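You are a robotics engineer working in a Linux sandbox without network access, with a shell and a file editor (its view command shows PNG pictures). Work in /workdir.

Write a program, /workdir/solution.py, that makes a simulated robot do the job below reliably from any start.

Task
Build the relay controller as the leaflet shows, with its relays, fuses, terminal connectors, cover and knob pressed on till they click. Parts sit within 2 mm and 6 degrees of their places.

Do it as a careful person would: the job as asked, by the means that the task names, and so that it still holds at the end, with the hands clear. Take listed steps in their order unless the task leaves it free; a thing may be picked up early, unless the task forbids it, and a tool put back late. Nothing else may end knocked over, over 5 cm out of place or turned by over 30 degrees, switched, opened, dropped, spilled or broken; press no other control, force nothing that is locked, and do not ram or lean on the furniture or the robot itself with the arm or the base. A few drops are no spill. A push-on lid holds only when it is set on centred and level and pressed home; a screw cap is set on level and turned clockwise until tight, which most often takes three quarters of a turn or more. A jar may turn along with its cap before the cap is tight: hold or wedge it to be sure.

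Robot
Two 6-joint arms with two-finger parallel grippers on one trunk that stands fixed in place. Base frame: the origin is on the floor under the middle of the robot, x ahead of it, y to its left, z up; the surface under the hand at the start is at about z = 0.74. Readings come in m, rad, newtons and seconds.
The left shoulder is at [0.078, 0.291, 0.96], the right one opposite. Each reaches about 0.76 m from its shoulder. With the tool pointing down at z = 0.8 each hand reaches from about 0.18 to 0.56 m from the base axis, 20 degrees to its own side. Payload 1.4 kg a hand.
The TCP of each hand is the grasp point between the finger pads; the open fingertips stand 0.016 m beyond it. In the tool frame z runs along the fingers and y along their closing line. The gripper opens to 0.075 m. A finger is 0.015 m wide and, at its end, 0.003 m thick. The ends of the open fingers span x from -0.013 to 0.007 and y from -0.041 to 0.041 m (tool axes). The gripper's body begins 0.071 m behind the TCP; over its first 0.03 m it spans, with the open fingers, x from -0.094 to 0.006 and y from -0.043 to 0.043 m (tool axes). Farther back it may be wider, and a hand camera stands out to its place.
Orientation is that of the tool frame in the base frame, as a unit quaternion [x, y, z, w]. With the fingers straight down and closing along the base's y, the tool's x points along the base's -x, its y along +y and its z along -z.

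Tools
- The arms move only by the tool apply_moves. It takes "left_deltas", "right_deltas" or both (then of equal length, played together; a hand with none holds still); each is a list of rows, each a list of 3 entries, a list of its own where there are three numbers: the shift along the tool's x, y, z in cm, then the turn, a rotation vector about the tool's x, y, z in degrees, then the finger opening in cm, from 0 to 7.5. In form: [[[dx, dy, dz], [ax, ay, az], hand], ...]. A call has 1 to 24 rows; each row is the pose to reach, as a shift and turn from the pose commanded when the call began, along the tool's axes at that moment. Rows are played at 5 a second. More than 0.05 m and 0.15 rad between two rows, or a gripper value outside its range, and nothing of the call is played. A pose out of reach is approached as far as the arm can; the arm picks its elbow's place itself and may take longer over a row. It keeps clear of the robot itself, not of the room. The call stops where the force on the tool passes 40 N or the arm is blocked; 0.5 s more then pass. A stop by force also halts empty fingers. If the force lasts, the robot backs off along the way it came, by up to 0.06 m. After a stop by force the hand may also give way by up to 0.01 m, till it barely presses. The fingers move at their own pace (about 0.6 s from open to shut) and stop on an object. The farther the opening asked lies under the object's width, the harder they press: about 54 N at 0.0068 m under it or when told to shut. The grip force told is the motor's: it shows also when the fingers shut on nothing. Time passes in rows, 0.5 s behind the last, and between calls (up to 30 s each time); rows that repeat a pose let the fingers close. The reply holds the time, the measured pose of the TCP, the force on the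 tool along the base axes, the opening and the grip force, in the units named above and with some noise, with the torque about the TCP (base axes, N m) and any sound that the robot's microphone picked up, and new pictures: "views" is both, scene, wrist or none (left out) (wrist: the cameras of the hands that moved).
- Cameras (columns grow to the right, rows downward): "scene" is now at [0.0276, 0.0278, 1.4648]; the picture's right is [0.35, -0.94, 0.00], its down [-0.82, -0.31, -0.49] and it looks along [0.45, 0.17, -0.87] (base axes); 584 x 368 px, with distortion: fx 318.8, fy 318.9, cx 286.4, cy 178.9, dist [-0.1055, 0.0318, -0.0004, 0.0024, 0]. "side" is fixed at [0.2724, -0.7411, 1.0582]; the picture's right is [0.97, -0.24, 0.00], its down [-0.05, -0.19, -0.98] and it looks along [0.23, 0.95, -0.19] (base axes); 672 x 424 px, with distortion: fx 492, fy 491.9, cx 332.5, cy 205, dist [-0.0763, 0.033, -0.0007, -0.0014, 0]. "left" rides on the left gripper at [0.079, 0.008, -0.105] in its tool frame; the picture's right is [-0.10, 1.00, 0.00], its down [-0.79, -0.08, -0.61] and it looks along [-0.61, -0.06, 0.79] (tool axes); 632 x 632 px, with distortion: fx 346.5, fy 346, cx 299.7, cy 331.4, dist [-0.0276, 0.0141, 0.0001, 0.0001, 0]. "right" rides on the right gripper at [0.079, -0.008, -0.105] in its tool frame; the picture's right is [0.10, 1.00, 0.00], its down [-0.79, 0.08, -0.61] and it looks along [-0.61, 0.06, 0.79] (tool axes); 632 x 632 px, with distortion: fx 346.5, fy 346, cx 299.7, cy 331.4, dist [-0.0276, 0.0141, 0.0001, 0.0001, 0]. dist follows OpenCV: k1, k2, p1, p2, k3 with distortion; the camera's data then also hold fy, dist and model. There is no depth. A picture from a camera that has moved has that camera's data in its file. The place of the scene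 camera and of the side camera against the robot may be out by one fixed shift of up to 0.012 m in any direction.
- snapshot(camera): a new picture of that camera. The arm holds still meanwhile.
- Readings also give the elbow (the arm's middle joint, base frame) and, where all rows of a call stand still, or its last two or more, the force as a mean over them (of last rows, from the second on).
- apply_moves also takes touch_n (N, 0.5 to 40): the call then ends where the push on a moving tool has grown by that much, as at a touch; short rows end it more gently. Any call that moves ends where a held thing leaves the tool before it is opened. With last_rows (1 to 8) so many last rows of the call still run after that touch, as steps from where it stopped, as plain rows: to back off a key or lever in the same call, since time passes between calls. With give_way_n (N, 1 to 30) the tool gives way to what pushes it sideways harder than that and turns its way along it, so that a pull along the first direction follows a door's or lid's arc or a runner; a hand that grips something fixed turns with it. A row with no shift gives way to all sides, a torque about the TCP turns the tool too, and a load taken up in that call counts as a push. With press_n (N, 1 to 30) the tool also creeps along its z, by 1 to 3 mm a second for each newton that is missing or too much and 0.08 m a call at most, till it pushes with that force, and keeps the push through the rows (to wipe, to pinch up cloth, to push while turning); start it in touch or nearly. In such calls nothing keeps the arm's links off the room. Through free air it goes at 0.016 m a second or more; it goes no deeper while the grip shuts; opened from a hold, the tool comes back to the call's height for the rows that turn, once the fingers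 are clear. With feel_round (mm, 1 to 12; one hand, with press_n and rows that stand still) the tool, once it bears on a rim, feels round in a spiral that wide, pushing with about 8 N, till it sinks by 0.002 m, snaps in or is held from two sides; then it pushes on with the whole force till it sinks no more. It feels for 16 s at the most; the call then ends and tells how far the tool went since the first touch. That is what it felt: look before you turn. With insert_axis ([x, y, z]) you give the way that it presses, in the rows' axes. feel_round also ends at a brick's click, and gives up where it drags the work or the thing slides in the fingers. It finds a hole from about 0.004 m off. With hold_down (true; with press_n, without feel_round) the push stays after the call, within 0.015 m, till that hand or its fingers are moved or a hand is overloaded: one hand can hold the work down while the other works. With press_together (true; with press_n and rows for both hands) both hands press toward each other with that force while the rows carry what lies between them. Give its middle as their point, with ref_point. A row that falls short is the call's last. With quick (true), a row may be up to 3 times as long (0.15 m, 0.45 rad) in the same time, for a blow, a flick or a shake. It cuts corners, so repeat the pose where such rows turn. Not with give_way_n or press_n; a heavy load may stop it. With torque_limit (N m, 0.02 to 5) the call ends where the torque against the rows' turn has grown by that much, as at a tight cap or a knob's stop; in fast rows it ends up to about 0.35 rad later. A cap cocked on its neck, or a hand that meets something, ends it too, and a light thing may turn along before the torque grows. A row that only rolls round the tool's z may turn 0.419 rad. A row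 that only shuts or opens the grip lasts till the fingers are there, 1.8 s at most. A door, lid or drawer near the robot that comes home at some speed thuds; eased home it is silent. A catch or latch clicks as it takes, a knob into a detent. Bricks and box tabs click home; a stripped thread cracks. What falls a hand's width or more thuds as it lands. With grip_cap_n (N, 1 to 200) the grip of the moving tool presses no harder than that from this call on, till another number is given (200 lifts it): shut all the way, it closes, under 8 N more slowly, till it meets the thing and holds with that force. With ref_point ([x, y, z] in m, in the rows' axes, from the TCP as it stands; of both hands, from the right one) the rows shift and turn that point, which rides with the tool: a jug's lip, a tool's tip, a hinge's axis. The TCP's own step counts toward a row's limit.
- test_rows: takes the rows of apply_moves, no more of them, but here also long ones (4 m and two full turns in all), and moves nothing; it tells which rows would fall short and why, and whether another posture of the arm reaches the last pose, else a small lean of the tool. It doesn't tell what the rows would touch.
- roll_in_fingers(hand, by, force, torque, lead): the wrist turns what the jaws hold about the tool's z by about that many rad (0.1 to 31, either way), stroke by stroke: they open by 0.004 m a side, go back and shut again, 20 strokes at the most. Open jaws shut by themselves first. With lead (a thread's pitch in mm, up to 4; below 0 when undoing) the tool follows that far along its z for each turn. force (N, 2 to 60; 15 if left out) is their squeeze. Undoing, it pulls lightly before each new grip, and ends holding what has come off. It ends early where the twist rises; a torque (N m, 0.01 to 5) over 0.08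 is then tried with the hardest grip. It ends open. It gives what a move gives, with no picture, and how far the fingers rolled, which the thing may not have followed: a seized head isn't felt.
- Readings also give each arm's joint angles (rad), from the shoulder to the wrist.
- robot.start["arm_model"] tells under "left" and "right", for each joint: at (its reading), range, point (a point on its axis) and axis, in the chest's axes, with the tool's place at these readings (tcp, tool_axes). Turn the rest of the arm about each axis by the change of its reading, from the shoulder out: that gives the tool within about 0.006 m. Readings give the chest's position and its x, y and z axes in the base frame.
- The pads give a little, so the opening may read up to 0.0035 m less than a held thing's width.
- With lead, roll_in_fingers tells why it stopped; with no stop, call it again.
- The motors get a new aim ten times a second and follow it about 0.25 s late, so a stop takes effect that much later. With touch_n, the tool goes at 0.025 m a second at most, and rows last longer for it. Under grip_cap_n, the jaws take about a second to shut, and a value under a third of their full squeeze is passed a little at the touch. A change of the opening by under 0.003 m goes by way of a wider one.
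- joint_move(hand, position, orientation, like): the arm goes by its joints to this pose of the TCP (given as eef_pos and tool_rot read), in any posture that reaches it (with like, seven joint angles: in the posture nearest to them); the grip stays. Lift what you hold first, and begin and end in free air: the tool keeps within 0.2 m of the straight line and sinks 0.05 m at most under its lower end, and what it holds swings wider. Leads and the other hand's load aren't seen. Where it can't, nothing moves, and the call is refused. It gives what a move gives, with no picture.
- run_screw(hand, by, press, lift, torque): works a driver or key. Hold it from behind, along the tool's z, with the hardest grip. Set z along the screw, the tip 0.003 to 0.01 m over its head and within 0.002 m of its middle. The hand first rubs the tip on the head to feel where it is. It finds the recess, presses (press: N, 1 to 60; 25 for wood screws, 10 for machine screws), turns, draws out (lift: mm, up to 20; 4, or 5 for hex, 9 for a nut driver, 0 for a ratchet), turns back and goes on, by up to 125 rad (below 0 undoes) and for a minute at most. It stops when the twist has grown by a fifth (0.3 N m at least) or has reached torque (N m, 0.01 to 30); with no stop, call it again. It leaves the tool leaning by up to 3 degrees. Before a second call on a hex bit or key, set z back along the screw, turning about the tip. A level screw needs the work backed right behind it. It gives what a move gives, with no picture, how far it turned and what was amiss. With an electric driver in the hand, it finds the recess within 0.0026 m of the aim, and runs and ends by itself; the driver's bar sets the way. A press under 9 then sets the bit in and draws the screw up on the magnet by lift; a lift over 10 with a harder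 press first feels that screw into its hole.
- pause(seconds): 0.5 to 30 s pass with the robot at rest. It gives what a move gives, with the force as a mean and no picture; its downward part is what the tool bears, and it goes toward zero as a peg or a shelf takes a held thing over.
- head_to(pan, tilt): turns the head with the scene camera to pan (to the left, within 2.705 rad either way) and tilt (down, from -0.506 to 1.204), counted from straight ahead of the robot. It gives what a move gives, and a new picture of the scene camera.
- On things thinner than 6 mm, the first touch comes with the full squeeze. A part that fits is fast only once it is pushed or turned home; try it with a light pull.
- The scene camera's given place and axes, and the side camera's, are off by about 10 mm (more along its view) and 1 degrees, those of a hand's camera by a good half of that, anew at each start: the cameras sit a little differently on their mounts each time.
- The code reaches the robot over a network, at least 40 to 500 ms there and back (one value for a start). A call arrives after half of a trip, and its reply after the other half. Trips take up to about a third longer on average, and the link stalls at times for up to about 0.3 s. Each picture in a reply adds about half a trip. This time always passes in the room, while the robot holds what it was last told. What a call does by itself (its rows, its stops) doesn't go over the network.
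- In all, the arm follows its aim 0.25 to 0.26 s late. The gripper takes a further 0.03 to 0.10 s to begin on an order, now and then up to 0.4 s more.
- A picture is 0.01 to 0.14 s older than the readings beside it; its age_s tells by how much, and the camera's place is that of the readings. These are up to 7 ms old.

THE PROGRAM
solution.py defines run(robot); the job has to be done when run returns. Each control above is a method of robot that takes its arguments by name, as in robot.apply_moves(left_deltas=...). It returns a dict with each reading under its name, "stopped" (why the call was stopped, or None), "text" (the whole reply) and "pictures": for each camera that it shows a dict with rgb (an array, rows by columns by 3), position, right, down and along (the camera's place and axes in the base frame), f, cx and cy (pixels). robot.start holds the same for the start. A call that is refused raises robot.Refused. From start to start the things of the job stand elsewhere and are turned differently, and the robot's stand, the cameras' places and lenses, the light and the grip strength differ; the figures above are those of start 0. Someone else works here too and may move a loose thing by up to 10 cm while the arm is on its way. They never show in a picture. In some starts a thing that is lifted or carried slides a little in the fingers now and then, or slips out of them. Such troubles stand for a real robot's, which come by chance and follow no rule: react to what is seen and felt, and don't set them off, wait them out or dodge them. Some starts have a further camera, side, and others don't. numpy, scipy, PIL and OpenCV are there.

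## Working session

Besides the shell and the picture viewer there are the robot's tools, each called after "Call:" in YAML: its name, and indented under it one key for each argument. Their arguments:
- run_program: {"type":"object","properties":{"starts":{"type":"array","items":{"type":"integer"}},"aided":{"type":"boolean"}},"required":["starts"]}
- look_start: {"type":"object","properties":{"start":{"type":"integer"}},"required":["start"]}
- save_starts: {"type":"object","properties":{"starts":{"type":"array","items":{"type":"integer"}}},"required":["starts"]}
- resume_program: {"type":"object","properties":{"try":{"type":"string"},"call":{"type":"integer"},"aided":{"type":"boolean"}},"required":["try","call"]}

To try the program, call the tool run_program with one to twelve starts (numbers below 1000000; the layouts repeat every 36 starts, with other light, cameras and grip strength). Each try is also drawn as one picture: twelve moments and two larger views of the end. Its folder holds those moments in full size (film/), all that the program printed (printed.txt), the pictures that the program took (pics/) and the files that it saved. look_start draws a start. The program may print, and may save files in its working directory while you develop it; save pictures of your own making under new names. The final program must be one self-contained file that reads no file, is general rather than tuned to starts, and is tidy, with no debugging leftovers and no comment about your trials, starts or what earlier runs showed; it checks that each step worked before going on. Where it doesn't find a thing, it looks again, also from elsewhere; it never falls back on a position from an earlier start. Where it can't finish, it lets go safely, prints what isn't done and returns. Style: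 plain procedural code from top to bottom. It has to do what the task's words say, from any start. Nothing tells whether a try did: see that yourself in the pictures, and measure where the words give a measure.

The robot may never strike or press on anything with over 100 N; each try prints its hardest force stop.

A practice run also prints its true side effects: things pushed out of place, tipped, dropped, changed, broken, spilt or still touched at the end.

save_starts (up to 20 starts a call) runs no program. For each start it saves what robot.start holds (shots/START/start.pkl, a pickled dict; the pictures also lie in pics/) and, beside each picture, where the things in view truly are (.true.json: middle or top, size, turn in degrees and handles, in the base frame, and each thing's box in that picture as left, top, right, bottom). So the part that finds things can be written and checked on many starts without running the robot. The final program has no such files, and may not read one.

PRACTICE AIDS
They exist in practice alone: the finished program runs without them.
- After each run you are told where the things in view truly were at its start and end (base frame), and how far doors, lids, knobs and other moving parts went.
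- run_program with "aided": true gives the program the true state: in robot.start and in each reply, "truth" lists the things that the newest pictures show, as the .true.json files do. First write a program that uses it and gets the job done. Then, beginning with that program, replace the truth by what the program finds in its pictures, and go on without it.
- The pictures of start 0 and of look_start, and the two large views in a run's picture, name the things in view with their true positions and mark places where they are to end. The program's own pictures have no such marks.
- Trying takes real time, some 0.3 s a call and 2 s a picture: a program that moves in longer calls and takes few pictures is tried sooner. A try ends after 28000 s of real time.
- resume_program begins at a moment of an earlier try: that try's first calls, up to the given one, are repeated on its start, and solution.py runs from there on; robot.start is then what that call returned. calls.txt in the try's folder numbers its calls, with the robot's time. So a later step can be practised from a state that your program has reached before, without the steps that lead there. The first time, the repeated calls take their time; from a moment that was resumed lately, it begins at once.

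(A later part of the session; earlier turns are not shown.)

View /workdir/runs/030_start24/film.png

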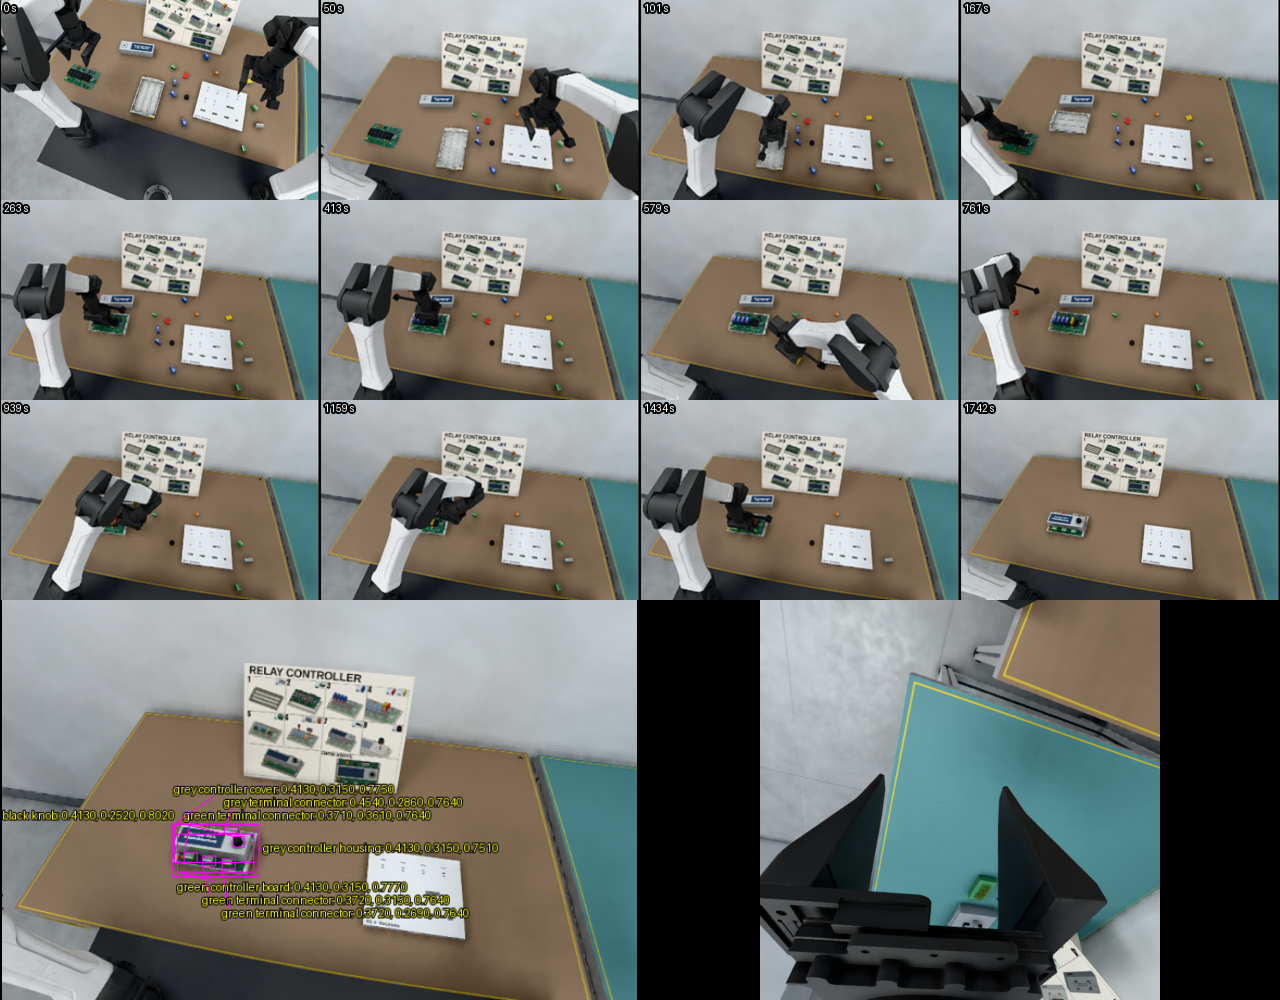

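```bash
cd /workdir/runs/030_start24; wc log.txt; ls pics | head -5; cut -c1-220 log.txt | head -150
```

```text
  882 10226 72345 log.txt
000_left.json
000_left.png
000_right.json
000_right.png
000_scene.json
   0    0.0 get_ready 
   2    3.1     fit view2 shape8 share 0.89 (111.9,543.9,1009.1 y-101.3 rest5 t0.5) [ 0.  -0.1 -0.9 -0.2  0.2 -0.1]
   2    3.1     fit view2 shape8 share 0.89 (111.9,543.9,1009.1 y-101.3 rest5 t0.5) [ 0.  -0.1  3.1 -0.2  0.2 -0.1]
   2    3.1     fit view2 shape8 share 0.89 (111.9,543.9,1009.1 y-101.3 rest5 t0.5) [ 0.  -0.1 -4.9 -0.2  0.2 -0.1]
   2    3.1   find_fingers left -> True  
   4    7.3     fit view4 shape8 share 0.90 (108.6,-552.9,998.5 y100.6 rest5 t0.3) [ 0.1  0.3  1.1 -0.5  0.2  0.5]
   4    7.3     fit view4 shape8 share 0.90 (108.6,-552.9,998.5 y100.6 rest5 t0.3) [ 0.1  0.3 -2.9 -0.5  0.2  0.5]
   4    7.3     fit view4 shape8 share 0.90 (108.6,-552.9,998.5 y100.6 rest5 t0.3) [ 0.1  0.3  5.1 -0.5  0.2  0.5]
   4    7.3   find_fingers right -> True  
   5    9.4     best_fit view5 tray share 0.94 (387.2,-156.9,731.9 y89.0 t0.9) 
   5    9.4     best_fit view5 board share 0.79 (338.8,503.6,733.6 y-93.9 t0.8) 
   5    9.4     best_fit view5 cover share 0.96 (557.5,295.6,736.7 y96.7 t2.3) 
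   5    9.4     best_fit view5 housing share 0.80 (331.9,164.4,723.4 y2.4 t2.9) 
   7   15.7     best_fit view7 housing share 0.80 (312.9,154.7,741.7 y5.7 t3.9) 
   7   15.7   solve_calibration  -> [0.4 0.5 1.5 2.5 0.3] [0.5 1.5 2.5] left [ 0.4  0.3  0.   0.4  3.5 -1.9] [ 5.5  2.3 13.1 -0.1 -0.  -0. ] right [ 0. -0.  0. -0.  0.  0.] [ 4.   3.3  1.2 -0.1 -0.  -0.7] head [ -4.8  -3
   9   19.1     best_fit view9 tray share 0.96 (381.8,-146.2,743.2 y90.3 t0.5) 
   9   19.1   solve_calibration  -> [0.5 0.5 1.5 2.5 1.3 0.8] [1.3 1.5 2.5] left [ 0.7  0.9 -0.5  0.8  3.6 -2.2] [ 5.5  2.1 13.1 -0.2  0.  -0. ] right [-0. -0.  0.  0. -0. -0.] [ 4.   3.3  1.2 -0.1 -0.  -0.7] head [ -3.8
  11   22.9     best_fit view11 housing share 0.77 (314.9,174.5,739.4 y3.1 t0.5) 
  11   22.9   solve_calibration  -> [0.5 0.5 1.5 2.5 1.2 1.2 1.2] [1.2 1.5 2.5] left [ 0.6  0.9 -0.6  0.7  3.5 -2.4] [ 5.2  2.5 13.  -0.   0.1 -0. ] right [ 0. -0.  0. -0.  0.  0.] [ 4.   3.3  1.2 -0.1 -0.  -0.7] head [-
  13   26.4     best_fit view13 board share 0.90 (319.2,524.5,742.1 y-93.1 t0.8) 
  15   30.4     best_fit view15 housing share 0.87 (316.0,172.1,739.9 y2.8 t0.6) 
  18   38.0     best_fit view18 board share 0.82 (315.0,520.4,743.0 y-92.9 t0.6) 
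  20   41.5     best_fit view20 housing share 0.67 (315.1,170.6,740.0 y2.8 t0.6) 
  23   49.9     best_fit view23 tray share 1.00 (381.0,-146.1,741.9 y92.6 t0.8) 
  23   49.9   solve_calibration  -> [0.8 1.4 1.5 2.5 1.6 2.  2.  2.6 1.6 2.1 1.7 0.2] [2.1 2.5 2.6] left [ 0.9  0.5  0.1  0.4  3.6 -1.7] [ 5.8  2.1 13.1 -0.2 -0.1  0. ] right [0.1 0.3 0.1 0.3 0.3 2.7] [ 4.1  3.3  1.2 -0.
  25   53.6     best_fit view25 housing share 0.82 (313.9,175.2,745.5 y2.9 t1.2) 
  25   53.6   solve_calibration  -> array(13,) [2.3 2.4 2.6] left [ 1.1  0.5 -0.   0.5  3.6 -1.4] [ 5.8  2.1 13.1 -0.2 -0.1  0. ] right [ 0.   0.7 -0.1  0.8  0.5  2.2] [ 4.2  3.1  1.2 -0.1 -0.1 -0.7] head [ -3.5  -2.8 -1
  27   58.6     best_fit view27 tray share 0.95 (374.9,-151.4,739.8 y90.2 t0.9) 
  27   58.6   solve_calibration  -> array(14,) [2.5 2.6 3.5] left [ 1.1  0.5  0.   0.4  3.6 -1.7] [ 5.8  2.1 13.1 -0.2 -0.1  0. ] right [0.1 0.2 0.4 0.3 0.5 2.9] [ 3.7  3.3  1.2 -0.1  0.1 -0.7] head [ -4.1  -2.9 -12.5  -
  29   62.5     best_fit view29 tray share 1.00 (377.4,-148.2,739.2 y89.6 t0.1) 
  31   65.0     best_fit view31 tray share 1.00 (374.0,-150.2,738.1 y89.7 t0.7) 
  33   70.3     best_fit view33 tray share 1.00 (374.3,-150.5,739.6 y90.1 t0.8) 
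  35   73.4     best_fit view35 tray share 1.00 (378.3,-149.5,739.8 y90.0 t0.5) 
  35   73.4   solve_calibration  -> array(18,) [2.4 2.6 3.7] left [ 1.1  0.5  0.   0.4  3.6 -1.6] [ 5.8  2.1 13.1 -0.2 -0.1  0. ] right [-0.1 -0.2  0.8 -0.   0.2  2.5] [ 4.1  3.   1.3 -0.2 -0.  -0.7] head [ -4.   -2.8 -1
  38   83.4     fit view38 tray share 0.93 (375.4,-146.5,739.0 y89.8 t0.3) [ 2.9  0.5 -1.  -0.2  0.2 -0.1]
  38   83.4     fit view38 board share 0.78 (318.1,514.2,742.5 y-93.0 t0.2) [ 5.2  1.2  0.9 -0.  -0.1 -0.2]
  38   83.4     fit view38 cover share 0.89 (541.5,310.3,740.4 y98.2 t0.9) [ 0.7 -0.9  0.4 -0.5  0.7  0.2]
  38   83.4     fit view38 housing share 0.79 (314.4,173.2,735.6 y3.1 t1.2) [ 0.6  1.4 -4.4  1.1  0.4  0.1]
  38   83.4   notice view38 -> list16 | tray(375,-147), board(318,514), cover(541,310), housing(314,173), leaflet(722,119), yellow f?(536,-253), red fuse?(470,41), grey con?(331,-324), relay?(606,-30), relay?(359,69), gr
  38   83.4 = None  
  38   83.4 CHECKPOINT 38
  38   83.4 place_housing 
  38   83.4   locate housing
  38   83.4     inspect <housing (314.4,173.2,740.0 y3.1)> 0
  40   87.5         fit view40 tray share 0.95 (374.6,-145.0,740.6 y89.7 t0.1) [ 1.5  0.9  0.6  0.1 -0.  -0.1]
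  40   87.5         fit view40 cover share 0.90 (540.0,309.3,741.9 y98.3 t0.1) [-0.7  1.6  1.9 -0.1  0.1  0.2]
  40   87.5         fit view40 housing share 0.65 (314.7,171.1,739.6 y2.9 t0.2) [ 0.2 -2.  -0.4 -0.1  0.1 -0.2]
  40   87.5       notice view40 -> list11  
  40   87.5       yellow_end  -> 0.75  
  40   87.5     = True  
  40   87.5   = <housing (314.7,171.1,740.0 y2.9)>  
  40   87.5   best_sites  -> [array(8, 4, 4) [12.8 15.6 17.7 18.1 22.6 27.5 27.6 27.6]]  
  40   87.5   plan <housing (314.7,171.1,740.0 y2.9)> -> [left w33 grip[0. 0. 0.]@[-0.7  0.  20.5] ->(421.7,315.8,740.0 y-87.5) cost 33 goal 0 margins [10 10]]  
  40   87.5   take <housing (314.7,171.1,740.0 y2.9)>
  44   96.0       refit view44 housing share 0.83 (313.5,172.0,738.9 y3.0 t0.1) [-1.2  1.  -1.1  0.1  0.   0. ]
  48  104.9   = True  
  48  104.9   put left (421.7,315.8,740.0 y-87.5)
  51  112.2       refit view51 housing share 0.71 (422.9,312.7,768.0 y-87.0 t1.0) [-0.3  0.   0.4 -0.   0.1  0.1]
  56  122.5     let_go  -> <housing (421.9,316.0,739.0 y-87.4 t0.3)>  
  56  122.5   = True  
  56  122.5   locate housing
  56  122.5     inspect <housing (421.7,315.8,740.0 y-87.5)> 0
  58  126.6         fit view58 board share 0.37 (320.4,520.1,739.6 y-92.8 t0.6) [-6.   1.9 -2.   0.5  0.3  0.3]
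  58  126.6         fit view58 cover share 0.96 (542.0,315.0,741.0 y99.4 t0.8) [ 5.3 -2.9  1.  -0.3 -0.8  1.1]
  58  126.6         fit view58 housing share 0.79 (422.9,316.7,739.2 y-87.3 t0.3) [-0.8  1.3 -0.8  0.1  0.3  0.2]
  58  126.6       notice view58 -> list7  
  58  126.6       yellow_end  -> 0.75  
  58  126.6     = True  
  58  126.6   = <housing (422.9,316.7,740.0 y-87.3)>  
  58  126.6   best_sites  -> [array(8, 4, 4) [13.5 16.3 17.8 18.9 27.5 27.6 27.7 28.8]]  
  58  126.6 = <housing (422.9,316.7,740.0 y-87.3)>  
  58  126.6 CHECKPOINT 58
  58  126.6 mount board
  58  126.6   locate board
  58  126.6     inspect <board (318.1,514.2,741.6 y-93.0)> 0
  60  129.6         fit view60 board share 0.32 (315.7,513.6,745.7 y-91.4 t4.2) [ 0.7 -2.4  4.1 -1.8  3.8  1.7]
  60  129.6         best_fit view60 board share 0.88 (318.0,520.2,742.3 y-92.9 t0.7) 
  60  129.6         fit view60 cover share 0.98 (541.1,315.9,738.3 y99.2 t1.4) [ 1.1  0.8 -1.7 -0.8 -1.1 -0.2]
  60  129.6         fit view60 housing share 0.60 (421.0,317.8,737.8 y-87.4 t0.7) [-1.2 -1.8 -2.2 -0.   0.7 -0.1]
  60  129.6       notice view60 -> [<board (318.0,520.2,741.6 y-92.9)> <cover (541.1,315.9,740.0 y99.2)> <housing (421.0,317.8,740.0 y-87.4)>]  
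  60  129.6     = True  
  60  129.6   = <board (318.0,520.2,741.6 y-92.9)>  
  60  129.6   plan <board (318.0,520.2,741.6 y-92.9)> -> [left w34 grip[  0.   0. 180.]@[ 0.7  0.  18.7] ->(421.0,317.8,750.6 y-87.4) cost 35 goal 0 margins [10  6]]  
  60  129.6   take <board (318.0,520.2,741.6 y-92.9)>
  64  138.5       refit view64 board share 0.81 (317.6,518.8,742.2 y-93.1 t0.8) [ 1.4 -0.3  0.6 -0.3  0.7 -0.3]
  68  147.1   = True  
  68  147.1   insert left
  71  153.2       refit view71 board share 0.68 (421.5,317.1,782.9 y-86.6 t0.7) [-0.8  0.   0.4 -0.1 -0.1  0.3]
  71  153.2       refit view71 housing share 0.33 (420.2,320.1,740.0 y-87.5 t0.2) [-2.4 -0.7 -0.   0.1 -0.2 -0.1]
  71  153.2     set_aside_load left
  71  153.2       put left (283.0,526.0,741.6 y-90.0)
  74  160.0           refit view74 board share 0.69 (288.7,524.8,769.8 y-89.7 t0.7) [ 0. -0.  0.  0. -0. -0.]
  79  170.2         let_go  -> <board (281.9,526.5,742.8 y-90.2 t0.3)>  
  79  170.2       = True  
  79  170.2     = None  
  79  170.2   = False  
  79  170.2   locate housing
  79  170.2     inspect <housing (421.0,317.8,740.0 y-87.4)> 0
  81  174.6         fit view81 cover share 0.99 (542.9,312.6,740.4 y98.8 t0.7) [-3.6 -1.3  0.4 -0.4 -0.6 -0.4]
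  81  174.6         fit view81 housing share 0.80 (422.9,315.2,739.3 y-87.6 t0.4) [ 2.7  1.8 -0.7  0.1  0.3 -0.2]
  81  174.6       notice view81 -> [<cover (542.9,312.6,740.0 y98.8)> <housing (422.9,315.2,740.0 y-87.6)> <green connector (496.1,107.5,740.0 y0.0)> <red fuse (468.5,53.0,740.0 y0.0)> <relay (421.7,83.0,740.0 y0.0)> <re
  81  174.6       yellow_end  -> 0.75  
  81  174.6     = True  
  81  174.6   = <housing (422.9,315.2,740.0 y-87.6)>  
  81  174.6   locate board
  81  174.6     inspect <board (283.0,526.0,741.6 y-90.0)> 0
  83  177.4         fit view83 housing share 0.54 (420.7,318.3,738.2 y-87.4 t0.6) [-3.2 -2.  -1.8  0.   0.6  0.2]
  83  177.4         fit view83 board share 0.88 (282.3,527.4,743.0 y-90.2 t0.6) [-1.4 -0.7  1.4 -0.2  0.6 -0.2]
  83  177.4       notice view83 -> [<board (282.3,527.4,741.6 y-90.2)>]  
  83  177.4     = True  
  83  177.4   = <board (282.3,527.4,741.6 y-90.2)>  
  83  177.4   plan <board (282.3,527.4,741.6 y-90.2)> -> [left w34 grip[  0.   0. 180.]@[ 0.7  0.  18.7] ->(422.9,315.2,750.6 y-87.6) cost 35 goal 0 margins [10  6]]  
  83  177.4   take <board (282.3,527.4,741.6 y-90.2)>
  87  186.1       refit view87 board share 0.81 (281.1,526.2,742.3 y-90.2 t0.7) [ 1.2 -1.2  0.7 -0.3  0.7 -0. ]
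  91  194.5   = True  
  91  194.5   insert left
  94  200.8       refit view94 board share 0.66 (422.4,312.2,780.4 y-87.0 t0.8) [-0.2  0.   0.5  0.  -0.  -0.2]
  94  200.8       refit view94 housing share 0.28 (423.0,315.3,739.6 y-89.0 t0.2) [-0.1  0.1 -0.4 -0.2  0.1 -1.4]
  94  200.8     set_aside_load left
  94  200.8       put left (295.0,466.0,741.6 y-120.0)
  97  207.5           refit view97 board share 0.68 (298.0,462.9,768.7 y-119.8 t0.8) [ 0.  -0.   0.  -0.  -0.1 -0. ]
 102  217.6         let_go  -> <board (294.5,467.5,741.8 y-120.1 t0.2)>  
 102  217.6       = True  
 102  217.6     = None  
 102  217.6   = False  
 102  217.6   locate housing
 102  217.6     inspect <housing (422.9,315.2,740.0 y-87.6)> 0
 104  221.1         fit view104 cover share 0.98 (542.8,312.7,740.5 y98.8 t0.6) [ 0.1  0.1  0.5 -0.3 -0.5  0. ]
 104  221.1         fit view104 housing share 0.80 (422.8,315.2,739.3 y-87.6 t0.3) [-0.  -0.  -0.7  0.1  0.3  0. ]
 104  221.1         fit view104 board share 0.78 (297.9,466.6,741.4 y-120.2 t0.3) [-1.9  2.2 -0.2 -0.2  0.2 -0.2]
 104  221.1       notice view104 -> list7  
 104  221.1       yellow_end  -> 0.75  
 104  221.1     = True  
 104  221.1   = <housing (422.8,315.2,740.0 y-87.6)>  
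 104  221.1   locate board
 104  221.1     inspect <board (297.9,466.6,741.6 y-120.2)> 0
 106  223.9         fit view106 cover share 0.91 (537.7,315.3,740.9 y98.3 t0.5) [ 3.3  4.7  0.9  0.4 -0.2 -0.5]
 106  223.9         fit view106 housing share 0.64 (422.2,317.4,737.5 y-87.6 t0.4) [-2.2 -0.6 -2.5  0.2  0.4  0. ]
 106  223.9         fit view106 board share 0.87 (295.4,468.1,742.2 y-120.1 t0.6) [-0.1 -2.9  0.6 -0.5  0.3  0.1]
 106  223.9       notice view106 -> [<cover (537.7,315.3,740.0 y98.3)> <housing (422.2,317.4,740.0 y-87.6)> <board (295.4,468.1,741.6 y-120.1)>]  
 106  223.9     = True  
 106  223.9   = <board (295.4,468.1,741.6 y-120.1)>  
 106  223.9   plan <board (295.4,468.1,741.6 y-120.1)> -> [left w34 grip[  0.   0. 180.]@[ 0.7  0.  18.7] ->(422.2,317.4,750.6 y-87.6) cost 35 goal 0 margins [10  6]]  
 106  223.9   take <board (295.4,468.1,741.6 y-120.1)>
 110  232.0       refit view110 board share 0.74 (294.7,466.9,741.6 y-120.2 t0.7) [ 1.4 -0.   0.  -0.6  0.4 -0.1]
 114  240.5   = True  
 114  240.5   insert left
 117  246.4       refit view117 board share 0.69 (420.8,313.8,780.3 y-87.1 t1.0) [-0.4 -0.   0.1 -0.1  0.4  0.3]
 117  246.4       refit view117 housing share 0.52 (421.2,314.1,739.6 y-87.5 t0.7) [ 3.2 -1.1 -0.4 -0.2  0.6  0.1]
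 117  246.4     engage left
```

```bash
cd /workdir/runs/030_start24; sed -n '150,900p' log.txt | grep -vE " fit view[0-9]+ (tray|cover)|notice|CHECKPOINT|= <|let_go|inspect|locate| = True| = None" | awk '{ $2=""; print }' | sed -e 's/share //; s/refit/RF/; s/view/v/' | cut -c1-150 | head -250
```

```text
117  engage left
122  RF v122 housing 0.62 (421.8,314.1,738.3 y-87.8 t0.4) [ 0. 0.6 -1.3 0.1 -0.3 -0.3]
122  fit v122 board 0.32 (422.3,313.2,758.5 y-87.1 t0.8) [ 0.1 -0.2 0.5 -0.5 -1.4 0.1]
122  held_misfit -> [[0.8 0.4 0. ] 0.64 11.37]
125  RF v125 housing 0.78 (417.3,316.2,737.9 y-88.2 t0.6) [-2.3 -4.4 -0.5 -0.1 0.2 -0.4]
125  fit v125 board 0.66 (417.3,316.5,748.9 y-88.3 t1.0) [ 0.1 -0. 0. 0. -1.2 -0.1]
125  held_misfit -> [[-0.4 -0.1 0. ] -0.09 1.00]
125  = (421.0,312.8,767.6 y-88.5 rest5 t0.3)
130  RF v130 housing 0.88 (417.7,315.2,739.3 y-88.3 t0.5) [ 1.1 0.3 1.4 0.1 -0.1 -0.1]
130  fit v130 board 0.76 (417.7,315.4,749.8 y-88.4 t0.5) [-0.3 0. -0. -0.1 -0. -0.1]
130  fit v130 board 0.74 (417.7,315.4,749.8 y-88.4 t0.5) [-0.3 0. -3. -0.1 -0. -0.1]
130  seated_lift -> 0.05
130  mount relay
133  identify v133 relay 0.91 (247.0,-14.3,736.9 y125.5 t0.9) ['10.95', '10.49', '9.99']
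133  plan <relay (247.1,-14.0,740.0 y125.5)> -> [left w29 grip[ 0. 0. 180.]@[ 0.7 0. 39. ] ->(415.7,381.2,751.6 y-88.3) cost 34 goal 0 margins [10 10]
133  take <relay (247.1,-14.0,740.0 y125.5)>
137  RF v137 relay 0.96 (247.4,-12.4,737.7 y125.5 t0.6) [ 1.2 -1.3 -2.3 0.4 0.5 -0. ]
141  insert left
145  RF v145 relay 0.82 (418.0,380.5,785.0 y-87.4 t1.2) [0.2 0.3 0.1 0.3 0.1 0.2]
145  RF v145 unit 0.87 (418.2,316.6,738.8 y-88.3 t0.4) [-1.4 0.6 -1.2 -0.1 0.4 0.1]
145  engage left
150  RF v150 unit 0.84 (418.4,316.9,738.5 y-88.5 t0.5) [-0.3 0.2 -0.3 0.3 0.1 -0.2]
150  fit v150 relay 0.84 (416.5,383.7,754.9 y-88.4 t0.6) [ 0.1 -0.1 0.2 -0. 0.1 -0.2]
150  held_misfit -> [[-0.9 -0.1 0. ] 0.07 4.30]
153  RF v153 unit 0.85 (417.8,317.1,737.0 y-88.6 t0.9) [-0.2 -0.7 -1.5 -0.2 0.4 -0.1]
153  fit v153 relay 0.84 (416.0,383.5,752.2 y-88.7 t0.7) [ 0.2 -0.1 0.3 -0. -0. -0.2]
153  held_misfit -> [[-0.6 -0.1 0. ] -0.13 2.64]
153  = (416.4,381.7,789.0 y-88.5 rest5 t0.5)
154  !! {'heard': 'snap'} [ 0.1 0.6 16.2]
158  RF v158 unit 0.80 (418.0,317.5,738.8 y-88.5 t0.6) [-0.4 0.3 1.7 0. -0.2 0.1]
158  fit v158 relay 0.87 (416.0,383.4,749.2 y-88.6 t0.7) [-0.1 -0.3 -1.9 -0.7 -0.7 -0.1]
158  fit v158 relay 0.44 (416.1,383.6,751.6 y-88.5 t0.5) [-0.2 -0.2 -2.5 -0.4 -0.9 -0.1]
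158  seated_lift -> -1.64
158  mount relay
160  identify v160 relay 0.78 (359.2,64.9,736.0 y-27.5 t1.1) ['10.87', '10.48', '10.44']
160  identify v160 relay 0.98 (418.5,75.0,735.1 y-72.7 t0.6) ['10.63', '10.12', '9.92']
160  identify v160 knob 0.80 (367.9,5.8,738.4 y3.2 t1.4) ['11.00', '10.28', '10.28']
160  plan <relay (358.9,64.8,740.0 y-27.5)> -> [left w29 grip[0. 0. 0.]@[-0.7 0. 39. ] ->(416.8,362.5,751.6 y-88.5) cost 36 goal 0 margins [10 6]]
160  take <relay (358.9,64.8,740.0 y-27.5)>
164  RF v164 relay 0.96 (357.8,65.9,737.2 y-28.1 t0.7) [-1.4 0.5 -2.8 -0.1 -0.7 -0.5]
168  insert left
171  RF v171 relay 0.70 (419.2,361.1,783.3 y-87.3 t1.1) [ 0.3 -0.3 -0.3 0.1 0.2 1.1]
171  RF v171 unit 0.85 (420.3,316.0,739.0 y-88.7 t0.4) [ 1.5 2.3 -1. 0. 0.4 -0.2]
171  engage left
176  RF v176 unit 0.83 (420.2,316.4,738.8 y-88.6 t0.3) [-0.4 -0.1 -0.2 -0.1 -0.1 0.1]
176  fit v176 relay 0.78 (421.2,360.3,754.7 y-88.7 t0.1) [ 0.2 0. 0.2 -0.1 -0.7 0.1]
176  held_misfit -> [[1. 2.1 0. ] -0.14 4.17]
179  RF v179 unit 0.84 (418.2,316.6,738.1 y-88.1 t0.1) [-0.3 -2. -0.6 0. -0.2 0.5]
179  fit v179 relay 0.75 (416.6,360.5,752.3 y-88.7 t0.4) [ 0.2 0. 0.2 -0. -0.7 0.1]
179  held_misfit -> [[ 1.1 -0.2 0. ] -0.58 2.63]
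179  = (417.5,364.1,789.2 y90.2 rest5 t0.1)
180  !! {'heard': 'snap'} [-0.4 -0.9 16.8]
184  RF v184 unit 0.84 (418.3,316.9,739.2 y-88.1 t0.3) [-0.3 0. 1. 0. 0.3 0. ]
184  fit v184 relay 0.73 (416.8,361.9,750.2 y-88.5 t0.6) [-0.1 0.1 -0.8 0. 0.3 -0.4]
184  fit v184 relay 0.72 (416.8,361.9,750.2 y-88.5 t0.6) [-0.1 0.1 -3.8 0. 0.3 -0.4]
184  seated_lift -> -0.76
184  mount relay
186  identify v186 relay 0.99 (417.8,75.8,735.0 y-72.4 t0.5) ['11.23', '10.73', '10.28']
186  identify v186 red fuse 0.86 (480.0,57.6,741.9 y84.0 rest2 t0.7) ['11.30', '11.29', '11.29']
186  plan <relay (417.7,76.0,740.0 y-72.4)> -> [left w29 grip[0. 0. 0.]@[-0.7 0. 39. ] ->(417.5,340.9,751.6 y-88.1) cost 36 goal 0 margins [10 6]]
186  take <relay (417.7,76.0,740.0 y-72.4)>
190  RF v190 relay 0.93 (416.4,77.3,737.3 y-71.8 t0.7) [-1.6 -0.8 -2.7 0.2 -0.7 0.6]
194  insert left
197  RF v197 relay 0.78 (419.2,340.3,784.3 y-87.2 t2.0) [-0.5 0.1 1.3 0.5 1. 0.6]
197  RF v197 unit 0.81 (418.7,316.1,738.8 y-88.2 t0.4) [ 0.8 0.4 -1.2 0.2 0.4 -0.1]
197  engage left
202  RF v202 unit 0.77 (419.0,317.2,739.0 y-88.0 t0.3) [-1.1 0.3 0.2 -0. -0.2 0.2]
202  fit v202 relay 0.83 (419.9,339.7,755.2 y-88.2 t0.4) [ 0.1 0.1 0.1 0.1 -0.5 0.1]
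202  held_misfit -> [[1.4 1.7 0. ] -0.13 4.67]
205  RF v205 unit 0.75 (417.5,316.4,737.8 y-87.9) [ 0.7 -1.5 -1.2 -0.1 -0.2 0.1]
205  fit v205 relay 0.78 (416.4,339.9,752.2 y-88.4 t0.7) [ 0. 0. 0.3 -0. -0.5 0. ]
205  held_misfit -> [[ 0.5 -0.3 0. ] -0.47 2.90]
205  = (416.3,341.9,789.5 y91.2 rest5 t0.7)
206  !! {'heard': 'snap'} [ 0.2 0.1 16. ]
210  RF v210 unit 0.76 (417.4,317.2,738.9 y-87.9 t0.1) [-0.8 -0.1 1.1 0. 0.1 0. ]
210  fit v210 relay 0.75 (416.4,341.4,749.8 y-88.2 t0.3) [-0.2 -0.1 -0.7 -0. 0.2 -0.3]
210  fit v210 relay 0.74 (416.4,341.4,749.9 y-88.2 t0.3) [-0.2 -0.1 -3.7 -0.1 0.2 -0.3]
210  seated_lift -> -0.69
210  mount relay
215  identify v215 relay 0.88 (610.4,-29.3,739.1 y129.5 t1.7) ['9.17', '8.78', '8.57']
215  plan <relay (609.9,-29.6,740.0 y129.5)> -> [right w21 grip[ 47.2 -36.2 96.8]@[ 3.1 11.4 36.6] ->(331.0,118.0,740.0 y-120.0) cost 103 goal None ma
215  take <relay (609.9,-29.6,740.0 y129.5)>
219  RF v219 relay 0.73 (609.1,-29.3,740.5 y129.2 t1.1) [ 0.8 0.5 0.5 -1.1 -0. -0.3]
223  put right (331.0,118.0,740.0 y-120.0) 10
227  RF v227 relay 0.30 (325.2,120.4,763.8 y-120.3 t2.9) [-0.7 1.3 1.6 1.3 -0.9 -0.6]
236  identify v236 relay 0.82 (336.6,115.6,736.0 y-134.0 t1.1) ['11.17', '10.57', '10.45']
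236  plan <relay (336.2,115.5,740.0 y-134.0)> -> [left w29 grip[0. 0. 0.]@[-0.7 0. 39. ] ->(417.3,320.2,751.6 y-87.9) cost 36 goal 0 margins [10 6]]
236  take <relay (336.2,115.5,740.0 y-134.0)>
240  RF v240 relay 0.83 (334.3,116.1,737.5 y-133.9 t0.7) [ 0.9 -1.8 -2.5 -0.2 -0.6 0.1]
244  insert left
247  RF v247 relay 0.71 (417.0,317.0,784.4 y-86.8 t1.0) [ 1.5 0.2 1.2 0.9 -1. 0.5]
247  RF v247 unit 0.78 (418.0,316.3,738.9 y-88.1 t0.3) [ 1. 0.6 -1.1 0.2 0.2 -0.2]
247  engage left
252  RF v252 unit 0.71 (418.6,317.9,738.6 y-87.8 t0.4) [-1.5 0.7 -0.3 -0.5 -0.1 0.2]
252  fit v252 relay 0.82 (419.0,319.7,755.3 y-87.8 t0.5) [ 0.1 0.2 0.2 0.3 -0.2 0.1]
252  held_misfit -> [[1.1 0.3 0. ] 0.08 5.31]
255  RF v255 unit 0.75 (417.9,316.8,737.4 y-87.9 t0.5) [ 1. -0.7 -1.2 -0.2 -0.2 -0. ]
255  fit v255 relay 0.82 (418.2,319.1,752.1 y-88.1 t0.3) [ 0.1 0.1 0.2 0.2 -0.2 0.2]
255  held_misfit -> [[0.8 0.3 0. ] -0.26 3.32]
255  = (417.7,321.5,787.7 y91.4 rest5 t1.5)
256  !! {'heard': 'snap'} [ 0.1 0.4 15. ]
260  RF v260 unit 0.78 (418.0,317.8,738.9 y-87.8 t0.5) [-1. 0.1 1.5 0. 0.2 0.1]
260  fit v260 relay 0.81 (418.3,320.9,750.2 y-88.3 t0.4) [-0.1 0.3 -0.3 0.2 0.2 -0.5]
260  fit v260 relay 0.82 (418.3,320.9,750.2 y-88.3 t0.4) [-0.1 0.3 -3.3 0.2 0.1 -0.5]
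260  seated_lift -> -0.21
260  mount yellow fuse
264  identify v264 yellow fuse 0.92 (525.5,-266.8,743.0 y-158.7 rest2 t2.3) ['10.88', '10.88', '9.95']
264  plan <yellow fuse (525.5,-266.8,744.0 y-158.7 rest2)> -> [right w29 grip[137.9 0. 115.7]@[13.6 0. 16.6] ->(273.8,42.0,744.0 y-120.0 rest2) cost 8
264  take <yellow fuse (525.5,-266.8,744.0 y-158.7 rest2)>
268  RF v268 yellow fuse 0.69 (525.4,-266.2,743.1 y-157.5 rest2 t0.2) [-0.9 -0.6 0.1 1.2 -0.2 -0.1]
272  put right (273.8,42.0,744.0 y-120.0 rest2) 10
275  RF v275 yellow fuse 0.48 (274.5,44.5,774.2 y-120.8 rest2 t2.0) [-0.6 -0.4 -0.7 -0.1 1. 0.2]
284  identify v284 yellow fuse 0.90 (276.0,40.0,742.5 y59.8 rest1 t1.5) ['10.87', '10.87', '9.79']
284  plan <yellow fuse (276.0,40.0,744.0 y59.8 rest1)> -> [left w29 grip[-66. 0. 167.5]@[-11.1 -0. 28.3] ->(418.8,297.8,751.6 y92.2) cost 51 goal 1 ma
284  take <yellow fuse (276.0,40.0,744.0 y59.8 rest1)>
288  RF v288 yellow fuse 0.00 (276.0,40.0,744.0 y59.8 rest1) [ 0. 0. 0. -0. 0. 0.]
288  = False
290  identify v290 yellow fuse 0.89 (311.4,84.5,743.0 y60.5 rest1 t0.5) ['11.36', '11.36', '10.18']
290  = False
292  identify v292 yellow fuse 0.91 (312.4,85.6,742.7 y60.3 rest1 t1.4) ['11.33', '11.33', '10.52']
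292  plan <yellow fuse (312.4,85.6,744.0 y60.3 rest1)> -> [left w29 grip[-127.3 -0. 127.3]@[-13. -0. 19.2] ->(237.8,614.0,744.0 y-60.0 rest1) cost 83 
292  take <yellow fuse (312.4,85.6,744.0 y60.3 rest1)>
296  RF v296 yellow fuse 0.62 (311.3,85.2,742.8 y60.9 rest1 t0.1) [ 1.2 0.7 -1. -0.5 0.1 -0.1]
300  put left (237.8,614.0,744.0 y-60.0 rest1) 10
304  RF v304 yellow fuse 0.82 (239.3,613.7,768.3 y-58.9 rest1 t2.1) [ 1.8 0.2 -0.9 -0.2 1.6 0.2]
311  identify v311 yellow fuse 0.92 (240.8,615.8,743.2 y-59.6 rest1 t2.3) ['11.14', '11.14', '10.06']
311  plan <yellow fuse (240.8,615.8,744.0 y-59.6 rest1)> -> [left w29 grip[-66. 0. 167.5]@[-11.1 -0. 28.3] ->(418.8,297.8,751.6 y92.2) cost 50 goal 1 
311  take <yellow fuse (240.8,615.8,744.0 y-59.6 rest1)>
315  RF v315 yellow fuse 0.88 (237.9,613.0,746.2 y-59.3 rest1 t1.8) [-2.2 -3.9 1. -0.3 1.7 0.3]
319  insert left
323  RF v323 yellow fuse 0.55 (420.4,292.3,785.7 y91.5 t1.1) [-0.9 -0. 0.4 0.1 1.5 -0.2]
323  RF v323 unit 0.81 (417.2,315.8,739.8 y-88.0 t0.7) [ 1.9 -0.8 -0.2 -0.7 0.1 -0.2]
323  engage left
328  RF v328 unit 0.71 (417.2,317.1,739.3 y-87.8 t0.8) [-1.2 0. -0.5 -0. 0.1 0.2]
328  fit v328 yellow fuse 0.56 (419.6,296.4,758.0 y91.8 t0.4) [-0.2 0. 0.1 0. 0.5 -0.1]
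328  held_misfit -> [[0.7 1.3 0. ] -0.39 7.21]
331  RF v331 unit 0.69 (416.7,315.3,736.9 y-87.7 t0.7) [ 1.8 -0.6 -2.4 0.2 -0.6 0.1]
331  fit v331 yellow fuse 0.56 (417.8,294.7,753.5 y92.2 t0.8) [-0.1 0. -0. -0. 0.3 -0.1]
331  held_misfit -> [[0.7 0.2 0. ] -0.16 4.96]
331  = (417.6,285.1,779.0 y91.6 rest5 t44.6)
332  !! {'heard': 'snap'} [-0.7 0.5 17.4]
336  RF v336 unit 0.77 (416.8,315.7,739.9 y-88.0 t0.5) [-0.4 0.1 3. 0.1 0.6 -0.3]
336  fit v336 yellow fuse 0.56 (417.6,294.6,756.5 y92.1 t0.8) [-1.1 0.1 5.1 -0.2 -0.5 0.1]
336  fit v336 yellow fuse 0.55 (417.6,294.4,757.7 y92.1 t0.9) [-1.2 0.1 3.3 -0.2 -0.7 0.1]
336  seated_lift -> 5.22
336  mount red fuse
338  identify v338 red fuse 0.84 (479.5,56.9,741.8 y83.9 rest2 t0.9) ['11.33', '11.33', '11.33']
338  identify v338 green connector 0.82 (499.4,104.6,736.3 y-105.9 t0.6) ['11.46', '11.45', '10.69']
338  plan <red fuse (479.5,56.9,744.0 y83.9 rest2)> -> [left w29 grip[127.3 0. 127.3]@[13. 0. 17.8] ->(417.8,638.0,744.0 y120.0 rest2) cost 87 goal No
338  take <red fuse (479.5,56.9,744.0 y83.9 rest2)>
342  RF v342 red fuse 0.75 (479.5,58.6,742.6 y83.8 rest2 t0.4) [-1.4 0.2 -1.7 -0. -0.4 -0. ]
346  put left (417.8,638.0,744.0 y120.0 rest2) 10
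349  RF v349 red fuse 0.65 (423.1,636.5,774.3 y120.3 rest2 t0.8) [-1.7 0.2 0.1 0.1 1. -0.1]
356  identify v356 red fuse 0.94 (419.2,640.0,744.9 y-60.0 rest1 t1.4) ['11.17', '11.17', '10.08']
356  plan <red fuse (419.2,640.0,744.0 y-60.0 rest1)> -> [left w29 grip[-66. 0. 167.5]@[-11.1 -0. 28.3] ->(418.1,278.7,751.6 y92.0) cost 52 goal 1 mar
356  take <red fuse (419.2,640.0,744.0 y-60.0 rest1)>
360  RF v360 red fuse 0.87 (418.4,637.0,746.0 y-60.3 rest1 t1.6) [-2. -2.2 2.2 0.3 1.6 0.2]
364  insert left
368  RF v368 red fuse 0.57 (420.0,277.0,787.3 y92.0 t7.9) [ 3.2 -0. -0.2 -0. -7.6 0.4]
368  RF v368 unit 0.79 (416.9,315.2,739.9 y-88.1 t0.6) [ 0.5 0.1 -0.1 -0.6 0.1 -0.1]
368  engage left
373  RF v373 unit 0.73 (417.1,316.6,739.6 y-87.9 t0.6) [-1.4 0.3 -0.3 0. 0. 0.2]
373  fit v373 red fuse 0.56 (420.2,277.8,762.1 y91.3 t0.3) [ 0. -0. 0. 0. 0. -0.3]
373  held_misfit -> [[1.9 1.5 0. ] -0.87 11.19]
376  RF v376 unit 0.73 (417.3,314.1,737.0 y-87.8 t0.6) [ 2.5 0.1 -2.6 0.1 -0.5 0. ]
376  fit v376 red fuse 0.56 (418.8,276.6,755.8 y92.4 t1.3) [ 0. -0. 0. 0. 0.1 -0.3]
376  held_misfit -> [[ 0.6 -0.1 0. ] 0.21 7.13]
380  RF v380 unit 0.76 (417.4,314.0,736.9 y-87.9 t0.6) [ 0.2 0.1 -0.1 0. 0. -0. ]
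380  fit v380 red fuse 0.56 (418.8,277.0,755.7 y92.4 t1.3) [ 0. -0. 0. 0. 0.1 -0.3]
380  held_misfit -> [[ 0.1 -0.1 0. ] 0.26 7.15]
384  RF v384 unit 0.74 (417.3,314.7,736.9 y-87.7 t0.6) [-0.8 -0.1 -0. -0. -0. 0.2]
384  fit v384 red fuse 0.56 (420.4,277.5,755.7 y92.3 t1.3) [ 0. -0. 0. 0. 0.2 -0.3]
384  held_misfit -> [[0.4 1.4 0. ] 0.03 7.13]
388  RF v388 unit 0.75 (417.4,314.9,737.0 y-87.7 t0.6) [-0.2 0.1 0.1 0.1 -0.1 -0. ]
388  fit v388 red fuse 0.57 (417.6,279.1,755.8 y92.5 t1.1) [ 0. -0. 0. 0. 0. -0.2]
388  held_misfit -> [[-1. -1.4 0. ] 0.24 7.03]
392  RF v392 unit 0.72 (417.3,314.6,736.9 y-87.7 t0.7) [ 0.3 -0.1 -0.1 -0.2 0.1 0. ]
392  fit v392 red fuse 0.55 (421.9,277.0,755.9 y92.4 t1.6) [-0. -0. 0. 0. 0.2 -0.3]
392  held_misfit -> [[0.9 2.9 0. ] 0.06 7.57]
396  RF v396 unit 0.75 (417.3,314.3,736.9 y-87.8 t0.5) [ 0.3 -0.1 0.1 0.3 -0.1 -0.1]
396  fit v396 red fuse 0.55 (416.9,278.0,755.7 y92.6 t1.6) [-0. -0. 0. 0. 0.2 -0.2]
396  held_misfit -> [[-0.5 -1.8 0. ] 0.40 7.11]
400  RF v400 unit 0.73 (417.3,314.5,736.8 y-87.8 t0.6) [-0.2 0.1 -0.1 -0.1 0.1 0.1]
400  fit v400 red fuse 0.55 (420.3,276.8,755.7 y92.4 t1.7) [-0. -0. 0. 0. 0.2 -0.3]
400  held_misfit -> [[0.9 1.3 0. ] 0.14 7.34]
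404  RF v404 unit 0.78 (417.1,314.5,736.9 y-87.8 t0.5) [-0. -0.2 0.1 0.2 -0.1 -0. ]
404  fit v404 red fuse 0.56 (417.0,278.0,755.6 y92.5 t1.5) [ 0. -0. 0. 0. 0.1 -0.2]
404  held_misfit -> [[-0.4 -1.6 0. ] 0.33 6.96]
411  RF v411 red fuse 0.55 (419.6,274.2,785.4 y92.0 t0.8) [ 0. -0. 0.2 0. -0.1 -0.3]
411  RF v411 unit 0.76 (417.2,315.2,739.9 y-88.1 t0.5) [-0.6 0.1 2.9 -0.2 0.6 -0.3]
411  engage left
416  RF v416 unit 0.73 (417.2,317.0,739.3 y-87.8 t0.6) [-1.8 -0. -0.6 -0. 0. 0.3]
416  fit v416 red fuse 0.57 (419.5,279.0,761.1 y91.6 t1.1) [-0. 0. -0. -0. 0.1 -0.1]
416  held_misfit -> [[1. 0.7 0. ] -0.59 10.47]
419  RF v419 unit 0.78 (417.3,315.3,736.7 y-87.6 t0.6) [ 1.7 0.1 -2.6 0.1 -0.6 0.1]
419  fit v419 red fuse 0.56 (418.3,278.7,755.7 y92.5 t0.8) [-0.1 0. 0. -0. 0.4 -0.1]
419  held_misfit -> [[-0.2 -0.6 0. ] 0.15 7.26]
423  RF v423 unit 0.77 (417.4,314.9,736.8 y-87.7 t0.6) [ 0.5 0.1 0.1 -0.1 0. -0. ]
423  fit v423 red fuse 0.57 (420.3,278.2,755.8 y92.3 t0.5) [-0. -0. -0. -0. 0.1 -0.1]
423  held_misfit -> [[-0.1 1.2 0. ] -0.04 7.22]
427  RF v427 unit 0.78 (417.3,314.7,736.8 y-87.7 t0.6) [ 0.2 -0.1 0.1 0.1 -0.1 -0. ]
427  fit v427 red fuse 0.57 (419.0,278.9,755.9 y92.4 t0.5) [-0.1 0. 0. -0. 0.3 -0.1]
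427  held_misfit -> [[-1. 0.1 0. ] 0.10 7.16]
431  RF v431 unit 0.77 (417.4,314.2,736.7 y-87.8 t0.6) [ 0.6 0.1 -0.1 -0. -0. -0.2]
431  fit v431 red fuse 0.58 (419.0,277.9,755.7 y92.4 t0.5) [-0. -0. -0. -0. 0.2 -0.1]
431  held_misfit -> [[-0.6 0.1 0. ] 0.28 7.09]
435  RF v435 unit 0.77 (417.2,313.9,736.8 y-87.9 t0.6) [ 0.2 -0.2 0.1 -0. 0. -0. ]
435  fit v435 red fuse 0.56 (418.8,277.2,755.8 y92.5 t0.7) [-0.1 0. 0. -0. 0.5 -0.1]
435  held_misfit -> [[-0.1 0.1 0. ] 0.39 7.15]
439  RF v439 unit 0.78 (417.3,314.0,736.5 y-87.8 t0.6) [-0. 0.1 -0.3 0. -0. 0. ]
439  fit v439 red fuse 0.58 (419.2,277.6,755.5 y92.4 t0.5) [-0.1 0. -0. -0. 0.3 -0.1]
439  held_misfit -> [[-0.4 0.3 0. ] 0.24 7.14]
443  RF v443 unit 0.78 (417.2,313.6,736.5 y-87.9 t0.5) [ 0.4 -0.1 -0. 0.1 0. -0.1]
443  fit v443 red fuse 0.58 (417.7,277.0,755.5 y92.6 t0.4) [-0.1 0. -0. -0. 0.3 -0.1]
443  held_misfit -> [[-0.3 -1. 0. ] 0.49 7.12]
447  RF v447 unit 0.78 (417.2,314.3,736.6 y-87.8 t0.5) [-0.7 0. 0.1 0. -0. 0.2]
447  fit v447 red fuse 0.57 (418.3,277.7,755.5 y92.1 t0.6) [-0. 0. -0. -0. 0.3 -0.1]
447  held_misfit -> [[-0.3 -0.5 0. ] -0.11 7.17]
454  RF v454 red fuse 0.54 (420.8,273.5,783.6 y92.2 t1.5) [-0. -0. -0. -0. 0.2 -0.2]
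454  RF v454 unit 0.78 (416.8,315.4,739.8 y-88.1 t0.4) [-1.1 -0.4 3.2 -0. 0.5 -0.3]
454  engage left
459  RF v459 unit 0.76 (417.0,316.8,739.5 y-87.9 t0.5) [-1.4 0.3 -0.3 -0. 0.1 0.2]
459  fit v459 red fuse 0.57 (419.9,279.4,758.3 y91.7 t0.5) [ 0. 0. -0. -0. -0.1 -0.1]
459  held_misfit -> [[0.4 1.3 0. ] -0.45 7.36]
462  RF v462 unit 0.77 (417.3,314.9,736.8 y-87.7 t0.5) [ 1.9 0.2 -2.7 0.1 -0.6 0.1]
462  fit v462 red fuse 0.57 (419.2,278.2,755.7 y92.1 t0.5) [-0. 0. -0. -0. 0. -0.]
462  held_misfit -> [[-0.1 0.4 0. ] -0.19 7.02]
466  RF v466 unit 0.76 (417.2,314.4,736.5 y-87.8 t0.6) [ 0.5 -0.1 -0.3 0. -0. -0. ]
466  fit v466 red fuse 0.56 (418.7,278.0,755.4 y92.1 t0.5) [-0. 0. 0. -0. 0.1 0. ]
466  held_misfit -> [[-0.5 -0. 0. ] -0.12 7.03]
470  RF v470 unit 0.76 (417.3,315.2,736.9 y-87.7 t0.5) [-0.7 0.1 0.4 0. -0. 0.1]
470  fit v470 red fuse 0.57 (420.1,278.2,755.8 y92.1 t0.4) [ 0. 0. -0. -0. -0.1 -0.1]
470  held_misfit -> [[0.2 1.3 0. ] -0.22 7.05]
474  RF v474 unit 0.77 (417.0,314.8,736.7 y-87.8 t0.6) [ 0.3 -0.2 -0.2 -0.1 0. -0.1]
474  fit v474 red fuse 0.56 (418.5,278.4,755.6 y92.2 t0.4) [-0. 0. 0. -0. 0.1 0. ]
474  held_misfit -> [[-0.4 -0.1 0. ] -0.00 7.06]
478  RF v478 unit 0.78 (417.0,314.8,736.6 y-87.8 t0.5) [ 0. 0. -0.1 0. 0. -0. ]
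478  fit v478 red fuse 0.57 (418.7,278.2,755.5 y92.1 t0.4) [-0. 0. -0. -0. 0.1 -0. ]
478  held_misfit -> [[-0.2 0.1 0. ] -0.09 7.04]
482  RF v482 unit 0.77 (417.1,314.5,736.6 y-87.8 t0.6) [ 0.3 -0. 0. -0. -0. 0. ]
482  fit v482 red fuse 0.56 (419.6,277.9,755.5 y92.0 t0.3) [-0.1 0. 0. -0. 0.2 -0. ]
482  held_misfit -> [[-0.3 1. 0. ] -0.24 7.10]
486  RF v486 unit 0.76 (416.9,314.1,736.6 y-87.9 t0.5) [ 0.4 -0.1 0. 0.1 -0. -0.1]
486  fit v486 red fuse 0.58 (418.3,277.8,755.5 y92.1 t0.2) [ 0. 0. -0. -0. -0.1 0. ]
486  held_misfit -> [[-0.6 -0.1 0. ] -0.08 6.98]
490  RF v490 unit 0.72 (416.9,313.9,736.5 y-87.9 t0.4) [ 0.1 0. -0.2 -0. 0.2 -0. ]
490  fit v490 red fuse 0.55 (420.6,276.3,755.5 y92.0 t0.4) [-0. 0. -0. -0. 0. -0.1]
490  held_misfit -> [[0.8 2.1 0. ] -0.11 7.37]
497  RF v497 red fuse 0.55 (421.3,274.1,782.2 y92.3 t1.2) [ 0. -0. 0. -0. -0.1 0. ]
497  RF v497 unit 0.77 (417.0,315.6,739.7 y-88.1 t0.4) [-1.6 0.1 3.3 0. 0.6 -0.3]
```

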